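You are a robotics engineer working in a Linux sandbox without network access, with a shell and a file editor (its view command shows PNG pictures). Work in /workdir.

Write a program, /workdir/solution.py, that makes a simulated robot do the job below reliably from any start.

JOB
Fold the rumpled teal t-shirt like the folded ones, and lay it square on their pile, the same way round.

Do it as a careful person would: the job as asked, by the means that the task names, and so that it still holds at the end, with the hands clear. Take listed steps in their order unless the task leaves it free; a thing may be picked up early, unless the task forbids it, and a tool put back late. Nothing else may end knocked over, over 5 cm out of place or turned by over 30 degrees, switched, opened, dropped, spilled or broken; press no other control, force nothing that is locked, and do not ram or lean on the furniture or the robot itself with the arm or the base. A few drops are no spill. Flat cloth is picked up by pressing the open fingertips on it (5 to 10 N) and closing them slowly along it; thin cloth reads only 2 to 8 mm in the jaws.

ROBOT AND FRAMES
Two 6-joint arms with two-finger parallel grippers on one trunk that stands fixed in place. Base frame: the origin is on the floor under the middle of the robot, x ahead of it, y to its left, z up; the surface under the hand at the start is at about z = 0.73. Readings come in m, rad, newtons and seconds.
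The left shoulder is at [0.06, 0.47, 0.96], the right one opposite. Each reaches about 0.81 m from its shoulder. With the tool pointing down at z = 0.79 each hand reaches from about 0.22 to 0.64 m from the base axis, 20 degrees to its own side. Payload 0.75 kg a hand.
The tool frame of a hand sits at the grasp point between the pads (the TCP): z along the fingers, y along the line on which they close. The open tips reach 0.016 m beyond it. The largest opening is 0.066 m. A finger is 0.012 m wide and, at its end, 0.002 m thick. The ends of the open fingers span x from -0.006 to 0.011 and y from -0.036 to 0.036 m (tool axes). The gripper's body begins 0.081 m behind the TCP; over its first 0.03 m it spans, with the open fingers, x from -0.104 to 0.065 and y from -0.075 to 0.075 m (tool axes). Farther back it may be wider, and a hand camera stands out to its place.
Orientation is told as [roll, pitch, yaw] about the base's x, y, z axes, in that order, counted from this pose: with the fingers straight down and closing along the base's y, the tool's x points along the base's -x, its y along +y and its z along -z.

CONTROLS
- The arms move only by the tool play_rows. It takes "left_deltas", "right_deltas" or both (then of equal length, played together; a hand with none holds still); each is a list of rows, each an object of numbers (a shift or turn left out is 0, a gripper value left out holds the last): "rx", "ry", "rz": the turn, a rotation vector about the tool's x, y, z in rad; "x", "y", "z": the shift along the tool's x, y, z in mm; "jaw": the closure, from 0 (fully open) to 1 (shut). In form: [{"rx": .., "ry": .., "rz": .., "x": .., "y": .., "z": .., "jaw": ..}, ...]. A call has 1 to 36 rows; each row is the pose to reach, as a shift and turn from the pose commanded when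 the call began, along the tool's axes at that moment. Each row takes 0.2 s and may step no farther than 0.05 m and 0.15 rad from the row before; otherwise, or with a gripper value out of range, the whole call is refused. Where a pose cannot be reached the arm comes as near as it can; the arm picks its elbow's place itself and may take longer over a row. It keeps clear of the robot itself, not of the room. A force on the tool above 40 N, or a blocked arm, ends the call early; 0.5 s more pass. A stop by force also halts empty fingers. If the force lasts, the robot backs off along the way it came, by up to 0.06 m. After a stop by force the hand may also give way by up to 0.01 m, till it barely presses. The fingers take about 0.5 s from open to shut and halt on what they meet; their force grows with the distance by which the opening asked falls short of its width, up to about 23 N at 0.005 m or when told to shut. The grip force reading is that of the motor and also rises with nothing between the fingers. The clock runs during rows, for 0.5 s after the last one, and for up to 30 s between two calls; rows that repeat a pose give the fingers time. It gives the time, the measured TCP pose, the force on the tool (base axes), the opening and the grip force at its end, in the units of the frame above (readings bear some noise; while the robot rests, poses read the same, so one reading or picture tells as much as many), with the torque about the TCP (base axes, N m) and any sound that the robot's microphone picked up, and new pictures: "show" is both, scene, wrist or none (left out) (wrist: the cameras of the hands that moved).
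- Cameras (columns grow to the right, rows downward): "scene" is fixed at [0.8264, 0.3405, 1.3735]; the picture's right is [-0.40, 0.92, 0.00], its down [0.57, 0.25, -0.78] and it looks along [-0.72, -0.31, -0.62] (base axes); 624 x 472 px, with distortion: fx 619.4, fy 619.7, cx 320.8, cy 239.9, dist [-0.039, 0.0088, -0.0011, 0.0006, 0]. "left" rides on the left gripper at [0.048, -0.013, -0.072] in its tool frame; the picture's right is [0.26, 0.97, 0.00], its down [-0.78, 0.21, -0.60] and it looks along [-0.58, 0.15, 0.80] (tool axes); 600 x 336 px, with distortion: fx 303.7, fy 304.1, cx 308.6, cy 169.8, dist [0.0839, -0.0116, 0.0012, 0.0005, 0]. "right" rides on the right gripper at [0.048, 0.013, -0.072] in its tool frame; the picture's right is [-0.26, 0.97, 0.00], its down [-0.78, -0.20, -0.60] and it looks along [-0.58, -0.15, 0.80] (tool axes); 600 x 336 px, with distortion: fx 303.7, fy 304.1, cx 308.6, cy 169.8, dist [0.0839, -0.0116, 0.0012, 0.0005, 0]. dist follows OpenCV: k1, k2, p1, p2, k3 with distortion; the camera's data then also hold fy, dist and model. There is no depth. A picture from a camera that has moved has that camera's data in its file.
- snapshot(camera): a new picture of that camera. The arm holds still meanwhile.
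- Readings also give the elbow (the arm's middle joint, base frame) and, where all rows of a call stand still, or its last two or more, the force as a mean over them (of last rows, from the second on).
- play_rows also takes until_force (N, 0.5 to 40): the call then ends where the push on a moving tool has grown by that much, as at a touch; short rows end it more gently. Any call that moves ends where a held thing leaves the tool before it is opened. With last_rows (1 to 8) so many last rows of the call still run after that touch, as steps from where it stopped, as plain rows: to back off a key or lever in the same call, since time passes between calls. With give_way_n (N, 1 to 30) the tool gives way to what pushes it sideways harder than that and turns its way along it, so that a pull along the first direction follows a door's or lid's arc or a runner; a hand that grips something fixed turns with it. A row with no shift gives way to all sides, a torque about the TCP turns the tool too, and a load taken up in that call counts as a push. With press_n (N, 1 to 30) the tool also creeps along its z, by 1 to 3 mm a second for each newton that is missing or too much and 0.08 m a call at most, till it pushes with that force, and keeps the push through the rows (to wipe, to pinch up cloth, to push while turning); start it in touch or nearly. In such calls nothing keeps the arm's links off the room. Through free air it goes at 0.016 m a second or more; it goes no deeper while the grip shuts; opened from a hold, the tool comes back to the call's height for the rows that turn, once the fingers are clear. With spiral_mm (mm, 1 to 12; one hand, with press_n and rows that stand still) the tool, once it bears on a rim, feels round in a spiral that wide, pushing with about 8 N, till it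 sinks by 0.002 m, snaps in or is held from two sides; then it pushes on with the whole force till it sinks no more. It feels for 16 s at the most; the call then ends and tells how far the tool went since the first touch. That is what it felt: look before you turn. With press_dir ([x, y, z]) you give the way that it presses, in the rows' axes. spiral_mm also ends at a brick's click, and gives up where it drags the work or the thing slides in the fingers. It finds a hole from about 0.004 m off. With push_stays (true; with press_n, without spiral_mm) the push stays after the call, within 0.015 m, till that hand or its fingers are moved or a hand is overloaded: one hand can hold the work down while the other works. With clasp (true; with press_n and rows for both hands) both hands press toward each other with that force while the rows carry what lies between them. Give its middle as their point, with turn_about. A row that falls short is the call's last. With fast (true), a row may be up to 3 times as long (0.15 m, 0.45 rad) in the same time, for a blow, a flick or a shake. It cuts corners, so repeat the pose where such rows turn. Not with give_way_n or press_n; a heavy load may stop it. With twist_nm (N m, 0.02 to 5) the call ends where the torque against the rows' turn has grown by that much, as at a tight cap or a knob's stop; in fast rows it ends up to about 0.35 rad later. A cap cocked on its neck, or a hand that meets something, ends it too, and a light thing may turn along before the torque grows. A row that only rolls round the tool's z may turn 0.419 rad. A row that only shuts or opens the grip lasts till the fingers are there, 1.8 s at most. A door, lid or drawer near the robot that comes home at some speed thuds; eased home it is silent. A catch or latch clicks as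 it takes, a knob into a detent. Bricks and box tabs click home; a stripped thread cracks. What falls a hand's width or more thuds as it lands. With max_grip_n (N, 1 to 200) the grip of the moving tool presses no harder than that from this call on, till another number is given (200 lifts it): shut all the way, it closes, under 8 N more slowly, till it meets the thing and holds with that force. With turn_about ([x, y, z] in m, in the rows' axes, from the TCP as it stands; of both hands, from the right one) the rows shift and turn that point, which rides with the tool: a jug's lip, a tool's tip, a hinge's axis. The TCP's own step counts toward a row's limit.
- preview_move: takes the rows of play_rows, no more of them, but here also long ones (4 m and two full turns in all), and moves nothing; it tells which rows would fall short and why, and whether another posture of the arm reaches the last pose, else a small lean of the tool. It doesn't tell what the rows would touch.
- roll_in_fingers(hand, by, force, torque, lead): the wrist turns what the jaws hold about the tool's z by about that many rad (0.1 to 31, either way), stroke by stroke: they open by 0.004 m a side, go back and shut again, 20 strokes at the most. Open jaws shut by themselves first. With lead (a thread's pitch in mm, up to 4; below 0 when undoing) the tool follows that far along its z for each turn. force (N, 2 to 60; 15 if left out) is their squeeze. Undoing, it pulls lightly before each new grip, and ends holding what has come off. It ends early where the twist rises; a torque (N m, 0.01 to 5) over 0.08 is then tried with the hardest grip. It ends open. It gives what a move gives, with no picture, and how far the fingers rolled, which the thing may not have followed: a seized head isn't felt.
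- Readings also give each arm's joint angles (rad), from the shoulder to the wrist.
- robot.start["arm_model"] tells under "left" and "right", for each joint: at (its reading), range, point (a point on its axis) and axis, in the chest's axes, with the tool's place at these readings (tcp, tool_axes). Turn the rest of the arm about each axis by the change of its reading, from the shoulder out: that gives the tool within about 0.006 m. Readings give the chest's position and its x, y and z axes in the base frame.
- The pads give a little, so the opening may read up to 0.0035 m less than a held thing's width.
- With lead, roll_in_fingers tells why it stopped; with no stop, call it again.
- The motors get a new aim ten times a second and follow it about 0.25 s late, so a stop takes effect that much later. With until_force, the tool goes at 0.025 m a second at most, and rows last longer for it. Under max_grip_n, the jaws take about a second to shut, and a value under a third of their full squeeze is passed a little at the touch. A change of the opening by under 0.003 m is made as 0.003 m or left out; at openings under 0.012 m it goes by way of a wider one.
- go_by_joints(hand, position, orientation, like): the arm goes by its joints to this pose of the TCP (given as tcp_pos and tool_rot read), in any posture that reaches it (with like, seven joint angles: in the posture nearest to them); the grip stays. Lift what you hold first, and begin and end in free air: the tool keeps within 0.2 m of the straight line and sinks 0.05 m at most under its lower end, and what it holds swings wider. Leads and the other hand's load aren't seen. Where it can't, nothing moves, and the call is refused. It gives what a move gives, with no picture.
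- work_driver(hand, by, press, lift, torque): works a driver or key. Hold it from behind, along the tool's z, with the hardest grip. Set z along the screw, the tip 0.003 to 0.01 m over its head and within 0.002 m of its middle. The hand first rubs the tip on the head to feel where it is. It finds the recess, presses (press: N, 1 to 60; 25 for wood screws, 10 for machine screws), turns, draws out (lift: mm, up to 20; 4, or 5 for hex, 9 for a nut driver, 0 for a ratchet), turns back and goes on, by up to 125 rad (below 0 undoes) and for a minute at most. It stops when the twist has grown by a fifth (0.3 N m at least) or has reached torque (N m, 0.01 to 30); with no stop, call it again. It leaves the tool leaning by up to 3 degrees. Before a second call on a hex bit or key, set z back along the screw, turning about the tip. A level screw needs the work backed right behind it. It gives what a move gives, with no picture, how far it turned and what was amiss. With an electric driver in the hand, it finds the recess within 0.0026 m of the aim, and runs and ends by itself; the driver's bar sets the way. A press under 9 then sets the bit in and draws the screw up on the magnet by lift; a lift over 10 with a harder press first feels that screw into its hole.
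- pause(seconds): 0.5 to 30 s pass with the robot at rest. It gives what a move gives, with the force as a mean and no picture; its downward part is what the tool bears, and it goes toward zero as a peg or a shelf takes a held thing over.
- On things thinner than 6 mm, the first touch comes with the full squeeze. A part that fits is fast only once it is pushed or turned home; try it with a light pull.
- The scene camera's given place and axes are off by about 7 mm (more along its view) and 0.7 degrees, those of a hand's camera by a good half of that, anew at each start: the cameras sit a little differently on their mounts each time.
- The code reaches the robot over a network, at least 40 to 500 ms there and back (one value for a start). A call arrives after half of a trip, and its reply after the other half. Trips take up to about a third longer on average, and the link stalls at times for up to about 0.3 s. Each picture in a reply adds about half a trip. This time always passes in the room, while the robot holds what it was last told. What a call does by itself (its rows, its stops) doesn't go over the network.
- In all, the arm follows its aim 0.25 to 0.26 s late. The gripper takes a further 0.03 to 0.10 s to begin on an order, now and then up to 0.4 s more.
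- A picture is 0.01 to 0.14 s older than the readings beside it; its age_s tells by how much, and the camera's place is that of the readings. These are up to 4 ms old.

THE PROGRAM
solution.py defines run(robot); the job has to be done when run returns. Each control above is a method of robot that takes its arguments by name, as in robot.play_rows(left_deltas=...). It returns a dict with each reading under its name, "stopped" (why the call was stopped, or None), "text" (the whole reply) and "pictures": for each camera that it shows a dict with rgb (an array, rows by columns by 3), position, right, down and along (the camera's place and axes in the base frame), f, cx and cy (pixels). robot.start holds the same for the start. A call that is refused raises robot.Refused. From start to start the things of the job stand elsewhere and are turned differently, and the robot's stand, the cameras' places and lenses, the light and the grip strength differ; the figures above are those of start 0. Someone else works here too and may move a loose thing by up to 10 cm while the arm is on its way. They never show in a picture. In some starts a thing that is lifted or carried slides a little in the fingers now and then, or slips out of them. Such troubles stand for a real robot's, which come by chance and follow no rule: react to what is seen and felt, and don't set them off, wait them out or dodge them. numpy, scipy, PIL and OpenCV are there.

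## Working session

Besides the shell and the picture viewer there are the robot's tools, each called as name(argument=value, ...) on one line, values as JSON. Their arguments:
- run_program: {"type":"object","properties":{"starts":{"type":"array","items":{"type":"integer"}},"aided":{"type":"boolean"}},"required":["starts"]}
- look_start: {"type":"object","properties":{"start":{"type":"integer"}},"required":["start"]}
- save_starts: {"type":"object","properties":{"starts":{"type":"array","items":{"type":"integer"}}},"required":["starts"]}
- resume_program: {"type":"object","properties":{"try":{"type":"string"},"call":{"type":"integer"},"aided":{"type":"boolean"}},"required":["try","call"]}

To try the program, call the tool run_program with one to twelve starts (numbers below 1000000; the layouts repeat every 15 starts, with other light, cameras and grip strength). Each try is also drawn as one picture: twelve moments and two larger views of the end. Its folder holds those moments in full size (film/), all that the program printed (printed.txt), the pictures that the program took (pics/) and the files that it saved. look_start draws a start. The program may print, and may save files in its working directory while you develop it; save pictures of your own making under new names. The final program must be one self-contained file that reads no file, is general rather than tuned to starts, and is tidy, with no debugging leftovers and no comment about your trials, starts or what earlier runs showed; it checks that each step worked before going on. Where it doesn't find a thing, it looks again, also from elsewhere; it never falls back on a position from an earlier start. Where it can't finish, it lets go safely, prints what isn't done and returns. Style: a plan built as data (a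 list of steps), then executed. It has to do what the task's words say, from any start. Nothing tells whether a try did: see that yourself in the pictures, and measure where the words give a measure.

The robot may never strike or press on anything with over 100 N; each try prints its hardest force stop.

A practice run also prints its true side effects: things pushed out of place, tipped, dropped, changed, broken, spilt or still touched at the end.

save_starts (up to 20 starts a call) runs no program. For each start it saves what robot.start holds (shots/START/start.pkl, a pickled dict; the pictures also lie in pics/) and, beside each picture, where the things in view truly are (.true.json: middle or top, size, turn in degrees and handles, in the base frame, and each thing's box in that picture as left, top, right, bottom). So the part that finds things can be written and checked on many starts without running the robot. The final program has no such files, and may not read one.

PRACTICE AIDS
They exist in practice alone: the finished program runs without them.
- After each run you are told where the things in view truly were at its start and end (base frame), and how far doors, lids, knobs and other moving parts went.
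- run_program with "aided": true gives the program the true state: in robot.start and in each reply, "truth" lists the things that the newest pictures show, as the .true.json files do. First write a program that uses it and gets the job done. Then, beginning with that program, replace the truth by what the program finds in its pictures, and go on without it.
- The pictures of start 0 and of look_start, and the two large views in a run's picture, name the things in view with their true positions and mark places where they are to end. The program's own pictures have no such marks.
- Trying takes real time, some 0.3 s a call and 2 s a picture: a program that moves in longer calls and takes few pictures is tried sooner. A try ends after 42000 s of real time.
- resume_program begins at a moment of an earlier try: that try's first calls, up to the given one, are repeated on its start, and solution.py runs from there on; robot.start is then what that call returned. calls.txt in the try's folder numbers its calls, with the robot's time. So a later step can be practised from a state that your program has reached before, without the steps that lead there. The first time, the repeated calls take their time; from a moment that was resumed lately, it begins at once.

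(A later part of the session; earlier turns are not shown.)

```bash
cd /workdir; ls; wc -l src/*.py; cat src/p2_view.py
```

```text
__pycache__
dev
mont.py
pics
runs
shots
solution.py
src
src_old
src_s1
src_s10
src_s2
src_s3
src_s4
src_s5
src_s6
src_s7
src_s8
src_s9
start0
viz
  280 src/p1_arm.py
  260 src/p2_view.py
  310 src/p3_find.py
  350 src/p4_plan.py
  664 src/p5_job.py
 1864 total


# ---------------------------------------------------------------- pictures

def blur(image, sigma):
    return cv2.GaussianBlur(np.asarray(image, np.float32), (0, 0), sigma)


def morph(mask, operation, radius):
    disc = cv2.getStructuringElement(cv2.MORPH_ELLIPSE, (2 * radius + 1,) * 2)
    return cv2.morphologyEx(mask.astype(np.uint8), operation, disc) > 0


def outline_of(mask):
    """The pixels round the largest patch of a mask, or None."""
    contours = cv2.findContours(mask.astype(np.uint8), cv2.RETR_EXTERNAL, cv2.CHAIN_APPROX_NONE)[0]
    return max(contours, key=cv2.contourArea) if contours else None


def filled(contour, shape):
    mask = np.zeros(shape, np.uint8)
    return mask > 0 if contour is None else cv2.drawContours(mask, [contour], 0, 1, -1) > 0


class Grid:
    """A regular grid over a horizontal plane: rows run along x, columns along y."""

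    def __init__(self, low, high, cell):
        self.low, self.cell = low, cell
        self.points = np.arange(low.real, high.real, cell)[:, None] + 1j * np.arange(low.imag, high.imag, cell)
        self.shape = self.points.shape

    def place_of(self, contour):
        return self.low + self.cell * (contour[:, 0, 1] + 1j * contour[:, 0, 0])

    def sample(self, image, points):
        """The image's values at these points, interpolated."""
        index = (np.asarray(points) - self.low) / self.cell
        row, column = np.clip(index.real, 0, self.shape[0] - 1.001), np.clip(index.imag, 0, self.shape[1] - 1.001)
        i, j, u, v = row.astype(int), column.astype(int), row % 1, column % 1
        return ((1 - u) * ((1 - v) * image[i, j] + v * image[i, j + 1])
                + u * ((1 - v) * image[i + 1, j] + v * image[i + 1, j + 1]))

    def depth(self, mask):
        """How far each cell lies inside the mask; negative outside."""
        inner, outer = (cv2.distanceTransform(part.astype(np.uint8), cv2.DIST_L2, 5) for part in (mask, ~mask))
        return self.cell * np.where(mask, inner - 0.5, 0.5 - outer)


class View:
    """A hand camera's picture, the kinds of surface in it, and the camera's true place."""

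    def __init__(self, arm, picture):
        self.arm, self.rgb = arm, picture["rgb"]
        self.lens = np.array([[picture["f"], 0, picture["cx"]], [0, picture["fy"], picture["cy"]], [0, 0, 1]])
        self.distortion = np.asarray(picture["dist"], float)
        self.read = Pose(np.asarray(picture["position"], float),
                         np.stack([picture["right"], picture["down"], picture["along"]], 1))
        self.mount = Pose(arm.read.axes.T @ (self.read.position - arm.read.position), arm.read.axes.T @ self.read.axes)
        self.slope = arm.error_slope(arm.angles, self.read.position)
        self.twist = self.slope @ arm.errors
        red, green, blue = np.moveaxis(blur(self.rgb, 0.8) + 4, -1, 0)
        redness, blueness = np.log(red / green), np.log(blue / green)
        self.blueness = blueness
        self.shade = np.log(self.rgb.sum(-1, dtype=np.float32) + 10)
        self.teal = (redness < -0.22) & (blueness < 0.3 * -redness) & (green > 45)
        self.light = (red + green + blue) / np.percentile(red + green + blue, 85)
        self.hidden = morph(morph(~self.teal & (self.light < 0.42), cv2.MORPH_OPEN, 3), cv2.MORPH_DILATE, 4)
        if arm.fingers is not None and arm.width > JAW_SPAN - 0.004:
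            self.hidden |= arm.fingers
        self.wood = (blueness < -0.24) & (blueness > -0.8) & (np.abs(redness + 0.6 * blueness) < 0.13)
        self.yellow = (blueness < -0.15) & (redness > -0.22) & (redness < 0.02 - 0.15 * blueness)
        self.orange = (redness > 0.33) & (redness > -1.3 * blueness) & (blueness < -0.05)

    def camera(self):
        return Pose(self.read.position + self.twist[:3], turn(self.twist[3:]) @ self.read.axes)

    def pixels_of(self, ray):
        x, y = (ray[..., k] / np.maximum(ray[..., 2], 1e-3) for k in (0, 1))
        k1, k2, p1, p2, k3 = self.distortion
        r = np.minimum(x * x + y * y, 2.5)
        gain = 1 + r * (k1 + r * (k2 + r * k3))
        bent = np.stack([x * gain + 2 * p1 * x * y + p2 * (r + 2 * x * x),
                         y * gain + 2 * p2 * x * y + p1 * (r + 2 * y * y)], -1)
        return np.where((r < 2.5)[..., None], bent * self.lens.diagonal()[:2] + self.lens[:2, 2], -9).astype(np.float32)

    def chart(self, grid, z, *images):
        """Where the plane at this height is in sight, then each image as it lies on that plane."""
        pixels = self.pixels_of(self.rays_to(grid.points, z))
        layers = [cv2.remap(np.asarray(image, np.float32), pixels, None, cv2.INTER_LINEAR)
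                  for image in (~self.hidden, *images)]
        return [layers[0] > 0.99] + layers[1:]

    def footprint(self, points):
        """The length of table that one pixel covers at these points."""
        origin = self.camera().position
        height = origin[2] - TABLE_Z
        return (np.abs(points - flat(origin)) ** 2 + height ** 2) / (height * self.lens[0, 0])

    def drift(self, points):
        """How these charted points of the table move as the camera shifts and turns."""
        ray = at(points, TABLE_Z) - self.camera().position
        moves = [axis + 0 * ray for axis in np.eye(3)] + [np.cross(axis, ray) for axis in np.eye(3)]
        return np.stack([move[:, :2] - ray[:, :2] * move[:, 2:] / ray[:, 2:] for move in moves], -1)

    def rays_to(self, points, z=TABLE_Z):
        origin, axes = self.camera()
        return (at(points, z) - origin) @ axes

    def points_of(self, rays):
        origin, axes = self.camera()
        rays = rays @ axes.T
        return flat(origin + rays * (TABLE_Z - origin[2]) / rays[:, 2:])


def mask_fingers(arm, views):
    """The open fingers are what is dark in nearly every picture of a hand's camera."""
    own = [view for view in views if view.arm is arm]
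    dark = np.percentile([view.light for view in own], 70, axis=0) < 0.6
    arm.fingers = morph(morph(dark, cv2.MORPH_OPEN, 3), cv2.MORPH_DILATE, 4)
    for view in own:
        view.hidden |= arm.fingers


# ---------------------------------------------------------------- calibration

GRAIN_GRID = Grid(0.14 - 0.6j, 0.955 + 0.455j, 0.002)
PATCH = 24

# Patches of the table in one view: their numbers, the rays to them, and how sharply each is fixed.
Ties = namedtuple("Ties", "view patches rays weights")


def grain(view):
    """The table's fine texture, charted and of even contrast, and where it is known."""
    bare = morph(morph(view.wood, cv2.MORPH_CLOSE, 2), cv2.MORPH_ERODE, 5)
    seen, shade, bare = view.chart(GRAIN_GRID, TABLE_Z, view.shade, bare)
    known = (seen & (bare > 0.99) & (view.footprint(GRAIN_GRID.points) < 0.005)).astype(np.float32)

    def mean(image, sigma):
        return blur(image * known, sigma) / (blur(known, sigma) + 1e-3)

    detail = mean(shade, 0.8) - mean(shade, 4)
    return np.clip(detail / np.sqrt(mean(detail ** 2, 8) + 1e-6), -2, 2) * known, known


def search_grain(view, pattern, covered):
    """Shift and turn a view on the table to where its grain best fits the pattern."""
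    texture, known = grain(view)
    middle = np.argwhere(known).mean(0)
    spectra = [np.fft.rfft2(image) for image in (pattern, covered)]
    fits = []
    for degrees in np.arange(-10.5, 10.6, 1.5):
        warp = cv2.getRotationMatrix2D(tuple(middle[::-1]), degrees, 1)
        match, overlap = (np.roll(np.fft.irfft2(spectrum * np.fft.rfft2(cv2.warpAffine(image, warp, known.shape[::-1])).conj(),
                                                known.shape), (35, 35), (0, 1))[:71, :71]
                          for spectrum, image in zip(spectra, (texture, known)))
        score = match / np.sqrt(np.abs(overlap) + 1000)
        fits.append((score.max(), np.radians(degrees), np.unravel_index(score.argmax(), score.shape)))
    _, angle, (rows, columns) = max(fits)
    pivot = GRAIN_GRID.low + GRAIN_GRID.cell * complex(*middle)
    shift = (flat(view.camera().position) - pivot) * (np.exp(1j * angle) - 1)
    view.twist = view.twist + np.r_[at(shift + GRAIN_GRID.cell * complex(rows - 35, columns - 35), 0.0), angle * UP]


def tie_grain(view, pattern, covered, scales):
    """Settle a view on the pattern, coarse to fine; None where the two do not agree."""
    for scale in scales:
        texture, known = grain(view)
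        texture, wanted = blur(texture, scale), blur(pattern, scale)
        shared = morph(known * covered, cv2.MORPH_ERODE, 2)
        if shared.sum() < 2000:
            return None
        gradient = np.stack(np.gradient((texture + wanted) / 2, GRAIN_GRID.cell), -1)[shared]
        slope = np.einsum("ni,nia->na", gradient, view.drift(GRAIN_GRID.points[shared]))
        misfit = (texture - wanted)[shared]
        trust = 1 / (1 + 2 * misfit ** 2)
        damping = np.diag([3e5] * 3 + [3e4] * 3)
        view.twist = view.twist + 1.5 * np.linalg.solve(slope.T * trust @ slope + damping, slope.T * trust @ misfit)
    if np.corrcoef(texture[shared], wanted[shared])[0, 1] < 0.6:
        return None
    cells = np.argwhere(shared) // PATCH
    patches, index = np.unique(cells[:, 0] * 100 + cells[:, 1], return_inverse=True)
    weights = np.zeros((len(patches), 2, 2))
    np.add.at(weights, index, gradient[:, :, None] * gradient[:, None, :] * trust[:, None, None] / 30)
    middles = GRAIN_GRID.low + GRAIN_GRID.cell * PATCH * (patches // 100 + 1j * (patches % 100) + 0.5 + 0.5j)
    return Ties(view, patches, view.rays_to(middles), weights)


def fit_errors(arms, ties):
    """Find the errors of the arms with which all views put each patch in the same place.

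    Returns the views that agree with the result.
    """
    patches, size = np.unique(np.concatenate([tie.patches for tie in ties])), len(ERROR_SIZES)
    prior = np.diag(np.tile(ERROR_SIZES, len(arms)) ** -2.0)
    trust = np.ones(len(ties))
    for _ in range(20):
        errors = np.concatenate([arm.errors for arm in arms])
        terms, total = [], np.zeros((len(patches), 2, 2)) + np.eye(2)
        mean_place, mean_slope = np.zeros((len(patches), 2)), np.zeros((len(patches), 2, len(errors)))
        for tie, share in zip(ties, trust):
            view, index = tie.view, np.searchsorted(patches, tie.patches)
            view.twist = view.slope @ view.arm.errors
            points = view.points_of(tie.rays)
            place, slope = at(points, 0.0)[:, :2], np.zeros((len(points), 2, len(errors)))
            first = size * arms.index(view.arm)
            slope[..., first:first + size] = view.drift(points) @ view.slope
            weights = share * (tie.weights + 1e4 * np.eye(2))
            total[index] += weights
            mean_place[index] += np.einsum("nij,nj->ni", weights, place)
            mean_slope[index] += weights @ slope
            terms.append((index, place, slope, weights))
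        total -= np.eye(2)
        mean_place, mean_slope = np.linalg.solve(total, mean_place[..., None])[..., 0], np.linalg.solve(total, mean_slope)
        normal, pull, misfits = prior.copy(), prior @ errors, []
        for index, place, slope, weights in terms:
            miss, slope = place - mean_place[index], slope - mean_slope[index]
            normal += np.einsum("nia,nib->ab", slope, weights @ slope)
            pull += np.einsum("nia,nij,nj->a", slope, weights, miss)
            misfits.append(np.sqrt(np.mean(miss ** 2)))
        for arm, part in zip(arms, np.split(errors - np.linalg.solve(normal, pull), len(arms))):
            arm.errors = part
        trust = 1 / (1 + (np.array(misfits) / max(1.5 * np.median(misfits), 0.001)) ** 2) ** 2
    return [tie.view for tie, misfit in zip(ties, misfits) if misfit < 0.004]


def calibrate(arms, views):
    """Set the arms' errors from overlapping views of the table; returns the views that bear them out."""
    areas = {view: grain(view)[1].sum() for view in views}
    views = sorted((view for view in views if areas[view] > 3000), key=areas.get, reverse=True)
    if len(views) < 4:
        return []
    total, count = grain(views[0])
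    ties = {views[0]: None}
    for view in views[1:] * 2:
        if view not in ties:
            view.twist = view.slope @ view.arm.errors
            pattern = total / np.sqrt(np.maximum(count * (count + 1) / 2, 1))
            search_grain(view, pattern, (count > 0).astype(np.float32))
            if tie_grain(view, pattern, count > 0, (2, 1.5, 1.2, 1, 0.7, 0.7)):
                ties[view] = grain(view)
                total, count = total + ties[view][0], count + ties[view][1]
    agreeing = list(ties)
    for _ in range(3):
        charts = {view: grain(view) for view in agreeing}
        total, count = (sum(chart[k] for chart in charts.values()) for k in (0, 1))
        found = []
        for view in views:
            texture, known = charts.get(view, (0, 0))
            found.append(tie_grain(view, (total - texture) / np.maximum(count - known, 1), count > known, (1.2, 0.8, 0.7)))
        found = [tie for tie in found if tie]
        if len(found) < 4:
            return []
        agreeing = fit_errors(arms, found)
        for view in views:
            view.twist = view.slope @ view.arm.errors
        if len(agreeing) < 4:
            return []
    return agreeing
```

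```bash
cd /workdir; cat src/p3_find.py
```

```text
# ---------------------------------------------------------------- finding things

ROOM_GRID = Grid(0.05 - 0.9j, 1.2 + 0.7j, 0.004)
CLOTH_GRID = Grid(0.08 - 0.7j, 1.0 + 0.6j, 0.002)
CLOTH_Z = TABLE_Z + 0.005

# The small t-shirt as it lies flat.
HEM_WIDTH, SHIRT_LENGTH, NECK_TO_PRINT, NECK_DEPTH, SHOULDER_DROP = 0.318, 0.43, 0.146, 0.052, 0.02

# The board under the pile.
BOARD_WIDTH, BOARD_LENGTH, BOARD_Z = 0.21, 0.25, TABLE_Z + 0.008

# A folded shirt, or the board under it: its middle, the direction of its collar, its size and the height of its top.
Folded = namedtuple("Folded", "middle collar width length top")


def some(folded, index):
    """Picks from a Folded that holds many places at once."""
    return folded._replace(middle=np.ravel(folded.middle)[index], collar=np.ravel(folded.collar)[index])


def carried(folded, before, after):
    """Where one thing comes to lie when it moves along with another."""
    slant = after.collar / before.collar
    return folded._replace(middle=after.middle + slant * (folded.middle - before.middle), collar=slant * folded.collar)


def corners_of(folded):
    return folded.middle + folded.collar * (np.array([1, 1, -1, -1]) * folded.length
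                                            + np.array([1j, -1j, -1j, 1j]) * folded.width) / 2


def beyond(folded, points):
    """How far these points lie outside a folded shirt's box."""
    local = (points - folded.middle) / folded.collar
    return np.maximum(np.abs(local.real) - folded.length / 2, np.abs(local.imag) - folded.width / 2)


def mosaic(views, grid, z, *kinds):
    """Blend of the views' layers on a plane, the nearest and steepest counting most; and the views per cell."""
    total, weights, count = 0, 0, 0
    for view in views:
        seen, *layers = view.chart(grid, z, *(getattr(view, kind) for kind in kinds))
        weight = seen * (0.002 / view.footprint(grid.points)) ** 3
        total, weights, count = total + weight * np.array(layers), weights + weight, count + seen
    return (*(total / (weights + 1e-9)), count)


def find_table(views):
    """How far each cell of ROOM_GRID lies inside the table's edge.

    The table is where the views' grain agrees, and the wood of the same colour that adjoins it.
    """
    textures = np.array([grain(view)[0] for view in views])
    pairs = np.abs(textures).sum(0) ** 2 - (textures ** 2).sum(0)
    agreement = blur(textures.sum(0) ** 2 - (textures ** 2).sum(0), 6) / (blur(pairs, 6) + 1)
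    sure = morph(GRAIN_GRID.sample(np.pad(agreement[2:-2, 2:-2], 2), ROOM_GRID.points) > 0.65, cv2.MORPH_OPEN, 6)
    sure = filled(outline_of(morph(sure, cv2.MORPH_ERODE, 3)), ROOM_GRID.shape)
    if sure.sum() * ROOM_GRID.cell ** 2 < 0.06:
        return None
    wood, blueness, count = mosaic(views, ROOM_GRID, TABLE_Z, "wood", "blueness")
    alike = (wood > 0.7) & (count >= 2) & (blueness < np.median(blueness[sure & (wood > 0.7)]) + 0.11)
    _, patches = cv2.connectedComponents(morph(alike | sure, cv2.MORPH_OPEN, 6).astype(np.uint8))
    hull = cv2.convexHull(outline_of(patches == np.bincount(patches[sure]).argmax()))
    box = filled(cv2.boxPoints(cv2.minAreaRect(hull)).round().astype(np.int32)[:, None], ROOM_GRID.shape)
    return ROOM_GRID.depth(filled(hull, ROOM_GRID.shape) | morph(box, cv2.MORPH_OPEN, 28))


def far_edges(table):
    """The edges of the table that face away from the robot."""
    corners = ROOM_GRID.place_of(cv2.boxPoints(cv2.minAreaRect(outline_of(table > 0)))[:, None])
    middles = (corners + np.roll(corners, 1)) / 2
    return [Wall(point, outward) for point, outward in zip(middles, unit(middles - corners.mean())) if outward.real > 0.3]


def spot_pile(views, table):
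    """Roughly where the pile's top shirt lies."""
    orange, _ = mosaic(views, ROOM_GRID, TABLE_Z + 0.04, "orange")
    contour = outline_of(morph((orange > 0.5) & (table > -0.08), cv2.MORPH_OPEN, 6))
    if contour is None or cv2.contourArea(contour) * ROOM_GRID.cell ** 2 < 0.01:
        return None
    return ROOM_GRID.points[filled(contour, ROOM_GRID.shape)].mean()


def evenly(points):
    """An outline anticlockwise, smoothed, with a point every 2 mm."""
    if np.sum(points.conj() * np.roll(points, -1)).imag < 0:
        points = points[::-1]
    points = sum(np.roll(points, k) for k in (-1, 0, 1)) / 3
    arc = np.r_[0, np.cumsum(np.abs(np.roll(points, -1) - points))]
    return np.interp(np.arange(0, arc[-1], 0.002), arc, np.r_[points, points[:1]])


def fit_rectangle(points):
    """Middle, long direction, width and length of the box that most of an outline follows."""
    ways = np.exp(1j * np.radians(np.arange(0, 180, 0.5)))
    local = points * ways.conj()[:, None]
    low, high = (np.percentile([local.real, local.imag], share, axis=2) for share in (8, 92))
    size = high - low
    off = np.minimum(np.abs([local.real, local.imag] - low[..., None]), np.abs([local.real, local.imag] - high[..., None]))
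    best = np.argmin(np.where(size[0] >= size[1], np.minimum(off.min(0) ** 2, 0.008 ** 2).sum(1), np.inf))
    return complex(*(low + high)[:, best] / 2) * ways[best], ways[best], size[1, best], size[0, best]


def find_pile(views, near, collar=None):
    """The pile's top shirt, from views that see it from different sides; `collar` is its rough way, if known."""
    grid = Grid(near - 0.22 - 0.22j, near + 0.22 + 0.22j, 0.002)

    def agreement(z):
        charts = [view.chart(grid, z, view.orange) for view in views]
        count, hits = sum(seen for seen, _ in charts), sum(seen * orange for seen, orange in charts)
        return ((hits > count - 0.5) & (count >= 2)).sum() / (((hits > 0.5) & (count >= 2)).sum() + 1)

    z = max(TABLE_Z + np.arange(0.01, 0.12, 0.002), key=agreement)
    orange, shade, count = mosaic(views, grid, z, "orange", "shade")
    mask = morph(orange > 0.6, cv2.MORPH_OPEN, 2)
    contour = outline_of(mask)
    if contour is None or len(contour) < 200 or (grid.sample(count, grid.place_of(contour)) < 1).mean() > 0.03:
        return None
    outline = evenly(grid.place_of(contour))
    middle, way, width, length = fit_rectangle(outline)
    inside = morph(mask, cv2.MORPH_ERODE, 3)
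    lines = np.abs(blur(shade, 0.8) - blur(shade, 2.5))
    local = (grid.points - middle) / way
    ends = [lines[inside & (np.abs(local.imag) < 0.06) & (np.abs(sign * local.real - length / 2 + 0.035) < 0.03)].mean()
            for sign in (1, -1)]
    if not (0.12 < width < length < 0.3 and (collar or max(ends) > 1.3 * min(ends))):
        return None
    way *= np.sign((way / collar).real if collar else ends[0] - ends[1])
    along = ((outline - middle) / way).real
    return Folded(middle + way * (along.max() - length / 2) / 2, way, width, along.max() + length / 2, z + 0.011)


def find_board(views, guess):
    """The board under a pile, by the edges of its paler wood; None unless a side and an end show.

    Shadows and blurred cloth show edges too, so an edge has to be the clearer the further it lies from the guess.
    """
    grid = Grid(guess.middle - 0.24 - 0.24j, guess.middle + 0.24 + 0.24j, 0.002)
    rises, count = 0, 0
    for view in views:
        cloth = view.orange | morph(view.teal, cv2.MORPH_DILATE, 3)
        seen, pale, cloth = view.chart(grid, BOARD_Z, view.shade + view.blueness, cloth)
        bare = morph(seen & (cloth < 0.5), cv2.MORPH_ERODE, 1)
        down, across = np.gradient(blur(pale, 0.8))
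        rises, count = rises + bare * (down + 1j * across) / np.hypot(np.hypot(down, across), 0.04), count + bare
    rises = rises / (count + 0.5)
    corners = corners_of(Folded(0, 1, BOARD_WIDTH, BOARD_LENGTH, BOARD_Z))
    edges, inwards = np.linspace(corners, np.roll(corners, 1), 32)[1:-1], 1j * unit(np.roll(corners, 1) - corners)
    middles = Grid(guess.middle - 0.056 - 0.056j, guess.middle + 0.056 + 0.056j, 0.002).points.ravel()
    fits = []
    for collar in guess.collar * np.exp(1j * np.radians(np.arange(-20, 21))):
        support = (grid.sample(rises, middles[:, None, None] + collar * edges) / (collar * inwards)).real.mean(1)
        merits = support.sum(1) - 20 * np.clip(np.abs(middles - guess.middle) - 0.008, 0, 0.02)
        best = merits.argmax()
        fits.append((merits[best], support[best], Folded(middles[best], collar, BOARD_WIDTH, BOARD_LENGTH, BOARD_Z)))
    _, support, board = max(fits, key=lambda fit: fit[0])
    return board if min(support[::2].max(), support[1::2].max()) > 0.2 else None


class Cloth:
    """The teal shirt as it lies: its outline, and the print if that shows."""

    def __init__(self, views, z=CLOTH_Z):
        grid, self.z = CLOTH_GRID, z
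        teal, yellow, shade, count = mosaic(views, grid, z, "teal", "yellow", "shade")
        body = morph(teal > 0.7, cv2.MORPH_OPEN, 1)
        emblem = (yellow > 0.5) & morph(body, cv2.MORPH_CLOSE, 22)
        contour = outline_of(morph(body | emblem | (teal + yellow > 0.7) & morph(emblem, cv2.MORPH_DILATE, 2),
                                   cv2.MORPH_CLOSE, 1))
        self.mask = filled(contour, grid.shape)
        self.area = self.mask.sum() * grid.cell ** 2
        self.whole = self.area > 0.008 and (count[morph(self.mask, cv2.MORPH_DILATE, 3)] == 0).sum() < 25
        if self.area == 0:
            return
        self.middle = grid.points[self.mask].mean()
        self.depth = grid.depth(self.mask)
        self.outline = evenly(grid.place_of(contour))
        self.plain = plain = morph(self.mask & ~morph(emblem, cv2.MORPH_DILATE, 2), cv2.MORPH_ERODE, 2)
        self.creases = plain * (blur(shade * plain, 3) / (blur(plain, 3) + 1e-3)
                                - blur(shade * plain, 0.7) / (blur(plain, 0.7) + 1e-3))
        disc = morph(morph(emblem, cv2.MORPH_CLOSE, 13) & (teal < 0.5) & self.mask, cv2.MORPH_OPEN, 8)
        self.emblem = grid.points[disc].mean() if disc.sum() * grid.cell ** 2 > 0.0012 else None

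    def inside(self, points):
        return CLOTH_GRID.sample(self.depth, points)

    def has_moved(self, views):
        """Whether these views show bare table where the cloth lay."""
        wood, yellow, _ = mosaic(views, CLOTH_GRID, self.z, "wood", "yellow")
        return morph((wood > 0.8) & (yellow < 0.2) & (self.depth > 0.01) & self.plain, cv2.MORPH_OPEN, 3).sum() > 80

    def tips(self, inset):
        """Two points just inside the ends of the cloth's longest extent."""
        spans = np.abs(self.outline[:, None] - self.outline)
        cells = CLOTH_GRID.points[self.mask]
        return [tip + inset * unit(cells[np.abs(cells - tip) < 0.04].mean() - tip)
                for tip in self.outline[list(np.unravel_index(spans.argmax(), spans.shape))]]

    def nearest(self, point):
        """The spot well inside the cloth that is nearest to a point."""
        cells = CLOTH_GRID.points[self.depth > min(0.025, self.depth.max() / 2)]
        return cells[np.abs(cells - point).argmin()]

    def corners(self, span=15):
        """Indices of the outline's outward corners, and the angles it turns by there."""
        line = self.outline
        bend = np.angle((np.roll(line, -span) - line) / (line - np.roll(line, span)))
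        peak = np.max([np.roll(bend, k) for k in range(-span // 2, span // 2 + 1)], 0)
        found = np.flatnonzero((bend == peak) & (bend > 0.7))
        return found, bend[found]

    def hem(self):
        """The stretch of the outline, corner to corner, that is the hem; None if it does not show."""
        line, best = self.outline, (1.0, None)
        corners, _ = self.corners()
        for first in corners:
            for last in corners:
                edge = np.roll(line, -first)[:(last - first) % len(line) + 1]
                chord = edge[-1] - edge[0]
                if not -0.045 < abs(chord) - HEM_WIDTH < 0.03:
                    continue
                way = unit(chord)
                bow = np.abs(((edge - edge[0]) / way).imag).max()
                behind = edge[0] + chord * np.linspace(0.1, 0.9, 17)[:, None] + 1j * way * np.linspace(0.025, 0.12, 8)
                sides = [np.roll(line, -index)[step * 25] - line[index] for index, step in ((first, -1), (last, 1))]
                skew = max(abs(np.angle(side / (1j * way))) for side in sides)
                stitches = CLOTH_GRID.sample(self.creases, edge[10:-10, None] + 1j * way * np.arange(0.012, 0.03, 0.001))
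                doubt = (((abs(chord) - HEM_WIDTH) / 0.06) ** 2 + (bow / 0.04) ** 2 + (skew / 0.9) ** 2
                         + 5 * (self.inside(behind) < 0).mean() + 0.5 * (stitches.mean(0).max() < 0.008))
                if doubt < best[0]:
                    best = (doubt, edge)
        return best[1]

    def reach(self, points, way, limit=0.4):
        """How far the cloth goes on from each of these points in one direction."""
        steps = np.arange(0, limit, 0.001)
        outside = self.inside(np.asarray(points)[..., None] + np.asarray(way)[..., None] * steps) < 0
        return np.where(outside.any(-1), steps[outside.argmax(-1)], limit)

    def ends(self, way, offset, inset):
        """The points just inside the ends of a halved shirt, on a line beside its print, at which it has all layers."""
        start, depth = self.emblem + 1j * way * offset, self.reach(self.emblem, -way)
        below, above = self.reach(start, np.array([-way, way]))
        below = np.clip(below, depth - 0.01, depth + 0.01)
        above = min(above, NECK_TO_PRINT - SHOULDER_DROP, SHIRT_LENGTH + 0.01 - NECK_TO_PRINT - depth - below)
        return start + way * np.array([inset - below, above - inset])

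    def fold_ends(self, way, side, inset):
        """Two points just inside the fold on one side of the shirt, near its ends."""
        ends = self.ends(way, side * 0.06, inset + 0.004) - 0.04j * side * way
        return ends + 1j * side * way * (self.reach(ends + way * np.array([0.01, -0.02]), 1j * side * way) - 0.018)

    def folded(self, collar):
        """The shirt's box where it lies folded, given the rough way of its collar; else None."""
        middle, way, width, length = fit_rectangle(self.outline)
        if length > 0.3 or self.area < 0.8 * width * length:
            return None
        way = max((way * 1j ** k for k in range(4)), key=lambda way: (collar / way).real)
        local = (self.outline - middle) / way
        crest, neck = np.percentile(local.real, 8), local.real[np.abs(local.imag) < 0.07].max()
        right, left = np.percentile(local.imag, (8, 92))
        return Folded(middle + way * complex(crest + neck, right + left) / 2, way, left - right, neck - crest, self.z)

    def neck(self, way):
        """The middle of the neck opening, from the collar's seam that curves roughly this way from the print."""
        rise, aside, tilt, curve = (part.ravel() for part in np.meshgrid(
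            np.arange(-0.024, 0.017, 0.002), np.arange(-0.05, 0.0505, 0.002), np.linspace(-0.36, 0.36, 7), (13, 17, 21)))
        across, axis = np.linspace(-0.046, 0.046, 31)[:, None], way * np.exp(1j * tilt)
        lowest = self.emblem + way * (NECK_TO_PRINT - NECK_DEPTH + rise + 1j * aside)
        seam = np.clip(CLOTH_GRID.sample(self.creases, lowest + axis * (curve * across ** 2 + 1j * across)), -0.03, 0.06)
        best = np.argmax(seam.mean(0) - 3 * aside ** 2 - 0.03 * tilt ** 2)
        return lowest[best] + way * self.reach(lowest[best] + 1j * way * np.linspace(-0.065, 0.065, 27), way, 0.075).max()

    def front(self, length):
        """The shirt's frame where it lies face up, spread out and about so long, else None."""
        if self.emblem is None:
            return None
        ways = np.exp(1j * np.radians(np.arange(0, 360, 2.0)))[:, None]
        starts = self.emblem + 1j * ways * np.linspace(-0.05, 0.05, 11)
        above, below = self.reach(starts, ways), self.reach(starts, -ways)
        misfit = np.abs(above - NECK_TO_PRINT).mean(1) + np.abs(below - length + NECK_TO_PRINT).mean(1) + 3 * below.std(1)
        if misfit.min() > 0.08:
            return None
        front = Front(self, self.neck(ways[misfit.argmin(), 0]), ways[misfit.argmin(), 0])
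        widths = np.array([front.half_width(side) for side in (1, -1)])
        fits = -0.03 < front.length - length < 0.03 and front.bow < 0.015
        return front if fits and widths.min() > 0.135 and widths.max() < 0.195 and widths.sum() > 0.295 else None


class Front:
    """A shirt lying face up, whole or halved. Its frame has the lower edge at 0, x toward the neck and y to the left."""

    def __init__(self, cloth, neck, way):
        across = np.linspace(-0.1, 0.1, 21)
        for _ in range(3):
            depths = NECK_TO_PRINT + cloth.reach(neck + way * (1j * across - NECK_TO_PRINT), -way)
            slant, self.length = np.polyfit(across, depths, 1)
            way = way * unit(1 + 1j * slant)
        self.cloth, self.neck, self.way, self.bow = cloth, neck, way, np.abs(depths - self.length).max()

    def place(self, local):
        return self.neck + self.way * (local - self.length)

    def half_width(self, side):
        """How far one side lies from the neck's line, just below the sleeve."""
        rows = self.length - np.linspace(0.185, 0.21, 6)
        return np.median(self.cloth.reach(self.place(np.maximum(rows, 0.02)), side * 1j * self.way))
```

```bash
cd /workdir; sed -n 1,340p src/p5_job.py
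```

```text
# ---------------------------------------------------------------- the job

def mirrored(*points):
    return np.r_[points, np.conj(points)]


STRING = Drape(0.0, [(0.5, 0.53), (0.36, 0.39), (0.04, 0.06), (0.0, 0.025)], mirrored(0.02j, 0.25 + 0.07j, 0.48 + 0.03j))
SHAKE = Drape(0.44, [(0.34, 0.33), (0.29, 0.22), (0.0, 0.025)], mirrored(0.22j, 0.27 + 0.17j))
FLATTEN = Drape(0.29, [(0.16, 0.48), (0.36, 0.47), (0.36, 0.47), (0.33, 0.35), (0.04, 0.05), (0.0, 0.02)],
                mirrored(-0.025 + 0.16j, 0.33 + 0.19j, 0.44 + 0.1j))
# The rows for each leg of FLATTEN: it swings the shirt out beyond the hands' reach before it is drawn flat.
FLING = (2, 2, 1, 9, 2)
HALVE = Drape(None, [(0.24, 0.255), (0.03, 0.05), (0.0, 0.025)], mirrored(-0.025 + 0.11j, 0.135j, 0.1 + 0.145j, 0.2 + 0.11j))
HALF_OUTLINE = mirrored(-0.02, -0.02 + 0.08j, -0.02 + 0.16j, 0.06 + 0.195j, 0.12 + 0.22j, 0.15 + 0.18j, 0.18 + 0.14j, 0.215 + 0.06j, 0.21)
STACK = Drape(None, [(0.28, 0.295), (0.14, 0.15), (0.04, 0.05), (0.0, 0.022)], None, 0.25)
TUCK = Drape(None, [(0.108, 0.155), (0.108, 0.155), (0.04, 0.05), (0.0, 0.022)], None, 0.06)

# How cloth is pinched: the opening, how far below the surface the fingertips are sent, and the least
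# that the jaws read when they hold enough layers.
Grip = namedtuple("Grip", "opening depth thickness")
TIP_GRIP, HEM_GRIP = Grip(0.04, -0.001, 0.001), Grip(0.035, 0.004, 0.001)
SIDE_GRIP, STACK_GRIP, TUCK_GRIP = Grip(0.042, 0.006, 0.0024), Grip(0.054, 0.008, 0.0042), Grip(0.043, 0.005, 0.0024)
FOLD_GRIP = Grip(0.054, -0.005, 0.0048)

# Counted outward from the pile's side: the line at which the first side is taken, with the shirt in the middle, and
# where it is let go; the same for the second side, which is taken where it lies. The first fold rolls inward then.
STACK_TAKE, STACK_LEAVE, TUCK_TAKE, TUCK_LEAVE = -0.022, 0.001, -0.043, -0.013
# How far from its ends the halved shirt is taken, the span that results, and how much shorter the side folds make it.
END_INSET, FOLD_SPAN, SHRINKAGE = 0.022, 0.162, 0.01
# The folds draw the shirt's collar in and bulge at its other end, so it is set down this far toward the
# pile's collar and turned by this angle.
STACK_AHEAD, STACK_SKEW = 0.014, 0.03
# The rounded edges of a shirt on the pile make it look this much smaller all round.
ROUNDING = 0.006
# The most that is allowed for errors of sight when the folded shirt is judged.
SLACK = 0.01
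HEM_INSET, FOLD_STRETCH, LONGEST_SPAN, MOST_EFFORT = 0.001, 0.009, 0.5, 45
# A hand that presses down slides away from its shoulder by this share of the way that it is held back.
SPLAY = 0.6
TAUT_FORCE, SLIDE_EFFORT, MOST_SLIDES = 14, 10, 12
# How far the pile may be turned while the shirt is folded onto it.
SLANTS = np.radians(np.arange(-60, 76, 15))


def shifted(poses, shift):
    return {arm: Pose(pose.position + shift, pose.axes) for arm, pose in poses.items()}


def parted(poses, shift):
    """The left hand shifted this way and the right hand the other."""
    return {arm: Pose(pose.position + at(arm.side * shift, 0.0), pose.axes) for arm, pose in poses.items()}


def crush(clearance):
    """Grows from 0 as cloth lies closer to the board than this."""
    return excess((0.024 - clearance) / 0.007) + excess((0.052 - clearance) / 0.035)


def ring(middle, radius):
    return middle + radius * np.exp(0.25j * np.pi * np.arange(8))


class Job:
    """What the robot knows of the table, and the steps and tests that PLAN is made of."""

    def __init__(self, robot):
        self.body = Body(robot)
        self.arms = self.body.arms
        self.samples = {}
        self.table = self.pile = self.home = self.board = self.board_home = None
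        self.cloth = self.hem = self.front = self.half = self.package = None
        self.tops, self.shunned, self.fetched = [], [], []
        self.on_pile = self.tucked = self.pile_moved = False
        self.loose = self.slack = 0
        self.widest = SHAKE.span

    # -------------------------------------------------------- looking

    def travel(self, poses, opening, show=None):
        """Bring hands to these poses through free air; a hand that is not needed, or might meet the other, rests first."""
        gaps = [gap({arm: by_joints(arm, arm.goal, pose, share) for arm, pose in poses.items()}) for share in np.linspace(0, 1, 9)]
        close = min(gaps) < min(0.2, gaps[0], gaps[-1])
        rests = {arm: posture(arm, *OVERVIEWS[-1]) for arm in self.arms if close or arm not in poses}
        rests = {arm: rest for arm, rest in rests.items() if rows_needed(arm.goal, rest) > 0.5}
        stopped = (rests and self.body.move(Way(rests), between=by_joints)
                   or self.body.move(Way(poses, opening), Way(poses), between=by_joints, show=show))
        if stopped:
            raise Setback(stopped)

    def view_from(self, poses):
        self.travel(poses, JAW_SPAN, "wrist")
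        views = self.body.views()
        self.samples.update((view.arm, view) for view in views)
        return views

    def views_from(self, postures):
        return [view for numbers in postures for view in self.view_from({arm: posture(arm, *numbers) for arm in self.arms})]

    def close_views(self, points, z, count, earlier=()):
        arm, views = min(self.arms, key=lambda arm: abs(flat(arm.shoulder) - points.mean())), list(earlier)
        for _ in range(count):
            views += self.view_from({arm: vantage(self.samples[arm], points, z, views)})
        return views

    def survey(self):
        """Calibrate the arms and find the table and the pile; a second round looks from other places."""
        views = []
        for offset in (0, (-0.02, 0.03, -0.01, 0.15, 0.05, -0.05)):
            views += self.views_from(np.add(SURVEY, offset))
            for arm in self.arms:
                mask_fingers(arm, views)
            table = find_table(views) if len(calibrate(self.arms, views)) >= 10 else None
            near = None if table is None else spot_pile(views, table)
            if near is not None:
                for arm in self.arms:
                    arm.walls = far_edges(table)
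                self.measure_pile(near)
                self.table = table
                return
        raise Setback("the table or the pile cannot be made out")

    def measure_pile(self, near):
        """Find the pile and its board close to a point: by its orange shirt, or by the teal one once that covers it."""
        views = []
        for radius in (0.14, 0.19, 0.24):
            views = self.close_views(ring(near, radius), TABLE_Z + 0.06, 2 if views else 3, views)
            pile = self.pile_under_shirt(views) if self.on_pile else find_pile(views, near, self.pile and self.pile.collar)
            if pile:
                guess = carried(self.board, self.pile, pile) if self.board else pile._replace(width=BOARD_WIDTH, length=BOARD_LENGTH)
                board = find_board(views, guess)
                self.pile, self.board = pile, board or guess
                if board:
                    break
        if not pile:
            raise Setback("the pile cannot be made out")
        if not self.on_pile:
            self.tops.append(pile.top)
            self.pile = pile._replace(top=np.median(self.tops))
        if not (self.pile_moved or self.on_pile):
            self.home, self.board_home = self.pile, self.board

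    def pile_under_shirt(self, views):
        cloth = Cloth(views, self.cloth.z)
        package = cloth.folded(self.pile.collar) if cloth.whole else None
        if package is None:
            return None
        pile = carried(self.pile, self.package, package)
        self.cloth, self.package = cloth, package
        return pile

    def look(self):
        """Find the shirt and work out how it lies."""
        if self.table is None:
            self.survey()
        self.hem = self.front = self.half = self.package = None
        if self.on_pile:
            self.look_on_pile()
        if not self.on_pile:
            self.look_on_table()

    def look_on_pile(self):
        views = []
        for radius in (0.16, 0.21):
            views = self.close_views(ring(self.pile.middle, radius), self.pile.top, 2 if views else 3, views)
            self.cloth = Cloth(views, self.pile.top + 0.018)
            if self.cloth.whole and self.cloth.emblem is not None:
                break
        board = self.tucked and self.loose and find_board(views, self.board)
        if board and abs(board.middle - self.board.middle) > 0.007:
            self.pile, self.board = carried(self.pile, self.board, board), board
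        self.on_pile = self.cloth.area > 0 and (self.cloth.inside(ring(self.pile.middle, 0.06)) > 0).any()
        self.package = self.cloth.folded(self.pile.collar) if self.on_pile else None

    def look_on_table(self):
        views = []
        for postures in (OVERVIEWS, [numbers for numbers in SURVEY if numbers not in OVERVIEWS]):
            views += self.views_from(postures)
            self.cloth = Cloth(views)
            if self.cloth.whole:
                break
        if self.cloth.area < 0.008:
            raise Setback("the shirt cannot be found")
        if self.cloth.area < 0.055:
            self.cloth = Cloth(views, TABLE_Z + 0.02)
        elif self.cloth.area < 0.095:
            self.half = Cloth(views, TABLE_Z + 0.01).front(SHIRT_LENGTH / 2 + 0.01)
        if self.is_pile_home():
            self.hem, self.front = self.cloth.hem(), self.cloth.front(SHIRT_LENGTH)

    def room(self):
        """How far each cell of ROOM_GRID lies inside the table's edge and clear of the pile and its way home."""
        return np.min([self.table] + [beyond(board, ROOM_GRID.points) - 0.025 for board in self.lane(self.home) + [self.board]]
                      + [-0.03 - wall.beyond(ROOM_GRID.points) for wall in self.body.left.walls], 0)

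    # -------------------------------------------------------- tests

    @property
    def width(self):
        return self.pile.width + 2 * ROUNDING

    @property
    def length(self):
        return self.pile.length + 2 * ROUNDING

    @property
    def fold_line(self):
        """How far from its middle the shirt's first side is folded."""
        return self.width / 2 + STACK_TAKE

    def is_pile_home(self):
        return all(abs(now.middle - home.middle) < 0.033 and abs(np.angle(now.collar / home.collar)) < 0.3
                   for now, home in ((self.pile, self.home), (self.board, self.board_home)))

    def is_at_hand(self):
        return not self.on_pile and self.is_pile_home() and self.pinch_effort(*self.cloth.tips(0.024), LOOSE) < 20

    def shows_hem(self):
        return self.hem is not None

    def lies_face_up(self):
        return self.front is not None

    def is_halved(self):
        half = self.half
        return (half is not None and abs(half.length - SHRINKAGE - self.length) < 0.02 and half.bow < 0.012
                and ((half.cloth.outline - half.neck) / half.way).real.max() < 0.018)

    def print_miss(self):
        """How far the print lies from its place on the pile: toward the collar + i * toward the pile's left."""
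        return (self.cloth.emblem - self.pile.middle) / self.pile.collar - (self.length / 2 - NECK_TO_PRINT)

    def corner_misses(self):
        """The same for the folded shirt's corners, those of the collar's end first."""
        return (corners_of(self.package) - corners_of(self.pile._replace(width=self.width, length=self.length))) / self.pile.collar

    def fault(self):
        """By how much the folded shirt fails the worst of its measures: size, edges, and what sticks out."""
        package, misses = self.package, self.corner_misses()
        return max(abs(package.width - self.width) - 0.021, abs(package.length - self.length) - 0.025,
                   np.abs(misses.imag).max() - 0.026, np.abs(misses.real).max() - 0.029,
                   beyond(package, self.cloth.outline).max() - 0.015)

    def is_on_top(self):
        """Whether the shirt lies on the pile, within reach of both hands, with the print about in its place."""
        return self.on_pile and self.loose and self.cloth.emblem is not None and abs(self.print_miss()) < 0.08

    def is_ready_to_stack(self):
        return self.is_on_top() or (self.is_halved() and self.next_draw() is None)

    def is_half_stacked(self):
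        """Whether the shirt lies on the pile with one side folded under and the print still over toward that side."""
        if not self.is_on_top():
            return False
        miss, collar = self.print_miss(), self.pile.collar
        folded = self.cloth.reach(self.cloth.emblem + collar * np.linspace(-0.04, 0.08, 13), -1j * self.loose * collar)
        return (abs(miss.real) < 0.05 and -self.loose * miss.imag > (0.02 if self.tucked else -0.01)
                and np.abs(folded - self.fold_line).max() < 0.045)

    def is_stacked(self):
        """Whether the shirt lies folded and square on the pile; a slight fault is let be where it is hard to mend."""
        if self.package is None or not self.tucked:
            return False
        if not self.loose:
            return self.fault() < 1.6 * SLACK
        return (self.is_on_top() and abs(self.print_miss()) < 0.04
                and (self.fault() < self.slack or (self.fault() < SLACK and self.stack_move().effort > MOST_EFFORT / 2)))

    def is_done(self):
        return self.is_stacked() and self.is_pile_home()

    # -------------------------------------------------------- handling cloth

    def pinch(self, move, grip):
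        """Press the open fingertips on the cloth and close them along it; a hand that gets too little goes deeper."""
        if move.effort > MOST_EFFORT:
            raise OutOfReach("the hands cannot do that from here")
        body = self.body
        poses = {arm: Pose(pose.position + 0.008 * abs(pose.axes[2, 0]) * UP, pose.axes) for arm, pose in move.poses[0].items()}
        self.travel(shifted(poses, 0.14 * UP), grip.opening)
        if body.move(Way(shifted(poses, 0.035 * UP), rows=4), show="wrist") or not all([arm.settle() for arm in poses]):
            raise Setback("the hands cannot get at the shirt")
        if not self.on_pile and self.cloth.has_moved(body.views()):
            raise Setback("the shirt has been moved")
        lacking = poses
        for depth in grip.depth + np.array([0.0, 0.004, 0.008]):
            down = {arm: Pose(pose.position + at(SPLAY * (depth + 0.003) * unit(flat(arm.shoulder - pose.position)), -depth), pose.axes)
                    for arm, pose in lacking.items()}
            stopped = body.move(Way(shifted(lacking, 0.008 * UP), grip.opening), Way(down, rows=2), Way(down), Way(down, 0.0))
            if stopped or any(arm.width > 0.6 * grip.opening for arm in lacking):
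                body.move(Way({arm: arm.goal for arm in lacking}, 0.0))
            lacking = {arm: pose for arm, pose in lacking.items() if not grip.thickness <= arm.width < 0.6 * grip.opening}
            if not lacking:
                return
        if not all(0.001 <= arm.width < 0.6 * grip.opening for arm in lacking):
            raise Setback("a pinch came up empty")

    def let_go(self, arms, away=0j):
        """Open the hands where they are, then take them up."""
        poses = {arm: arm.goal for arm in arms}
        if self.body.move(Way(poses, 0.03), Way(shifted(poses, at(away, 0.025)), rows=2), Way(shifted(poses, at(away, 0.14)))):
            self.body.move(Way({arm: Pose(arm.goal.position + 0.1 * UP, arm.goal.axes) for arm in arms}, 0.03))

    def withdraw(self):
        """Open and raise whichever hand is down at the table."""
        low = [arm for arm in self.arms if arm.pose().position[2] < TABLE_Z + 0.13]
        if low:
            self.let_go(low)

    def pull_taut(self, poses, line, most):
        """Part the hands until the cloth between them pulls; returns how far each went."""
        self.body.move(Way(parted(poses, 0.015 * line), rows=2))
        self.body.move(Way(parted(poses, most * line)), until_force=TAUT_FORCE)
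        return np.mean([arm.side * (flat(arm.goal.position - pose.position) / line).real for arm, pose in poses.items()]) * line

    def put_back(self, poses):
        """Go back along a lift that was cut short, and let go where it began."""
        reached = np.argmin([sum(rows_needed(arm.goal, pose) for arm, pose in stop.items()) for stop in poses])
        self.body.move(*map(Way, poses[1:reached][::-1]), Way(shifted(poses[0], 0.02 * UP)))
        self.let_go(poses[0])

    def carry(self, move, spread=0.0, fling=None):
        """Lift the pinched cloth, lay it down and let go. While it hangs, it may be spread by up to so much."""
        poses, last = move.poses, move.holds[-1]
        stopped = self.body.move(*map(Way, poses[1:move.hang + 1]))
        if stopped:
            self.put_back(poses[:move.hang + 1])
            raise Setback(stopped)
        if spread > 0.03:
            gained = self.pull_taut(poses[move.hang], last.line, spread / 2)
            poses = [parted(stop, gained) for stop in poses]
        if fling:
            stopped = self.body.move(*(Way(stop, rows=rows) for stop, rows in zip(poses[move.hang + 1:], fling)), fast=True)
        else:
            stopped = self.body.move(*map(Way, poses[move.hang + 1:]))
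        if stopped:
            self.body.move(Way(poses[-1]))
        slipped = any(arm.width < 0.0008 for arm in poses[0])
        self.let_go(poses[0], 0.015 * unit(last.middle - move.holds[-2].middle))
```

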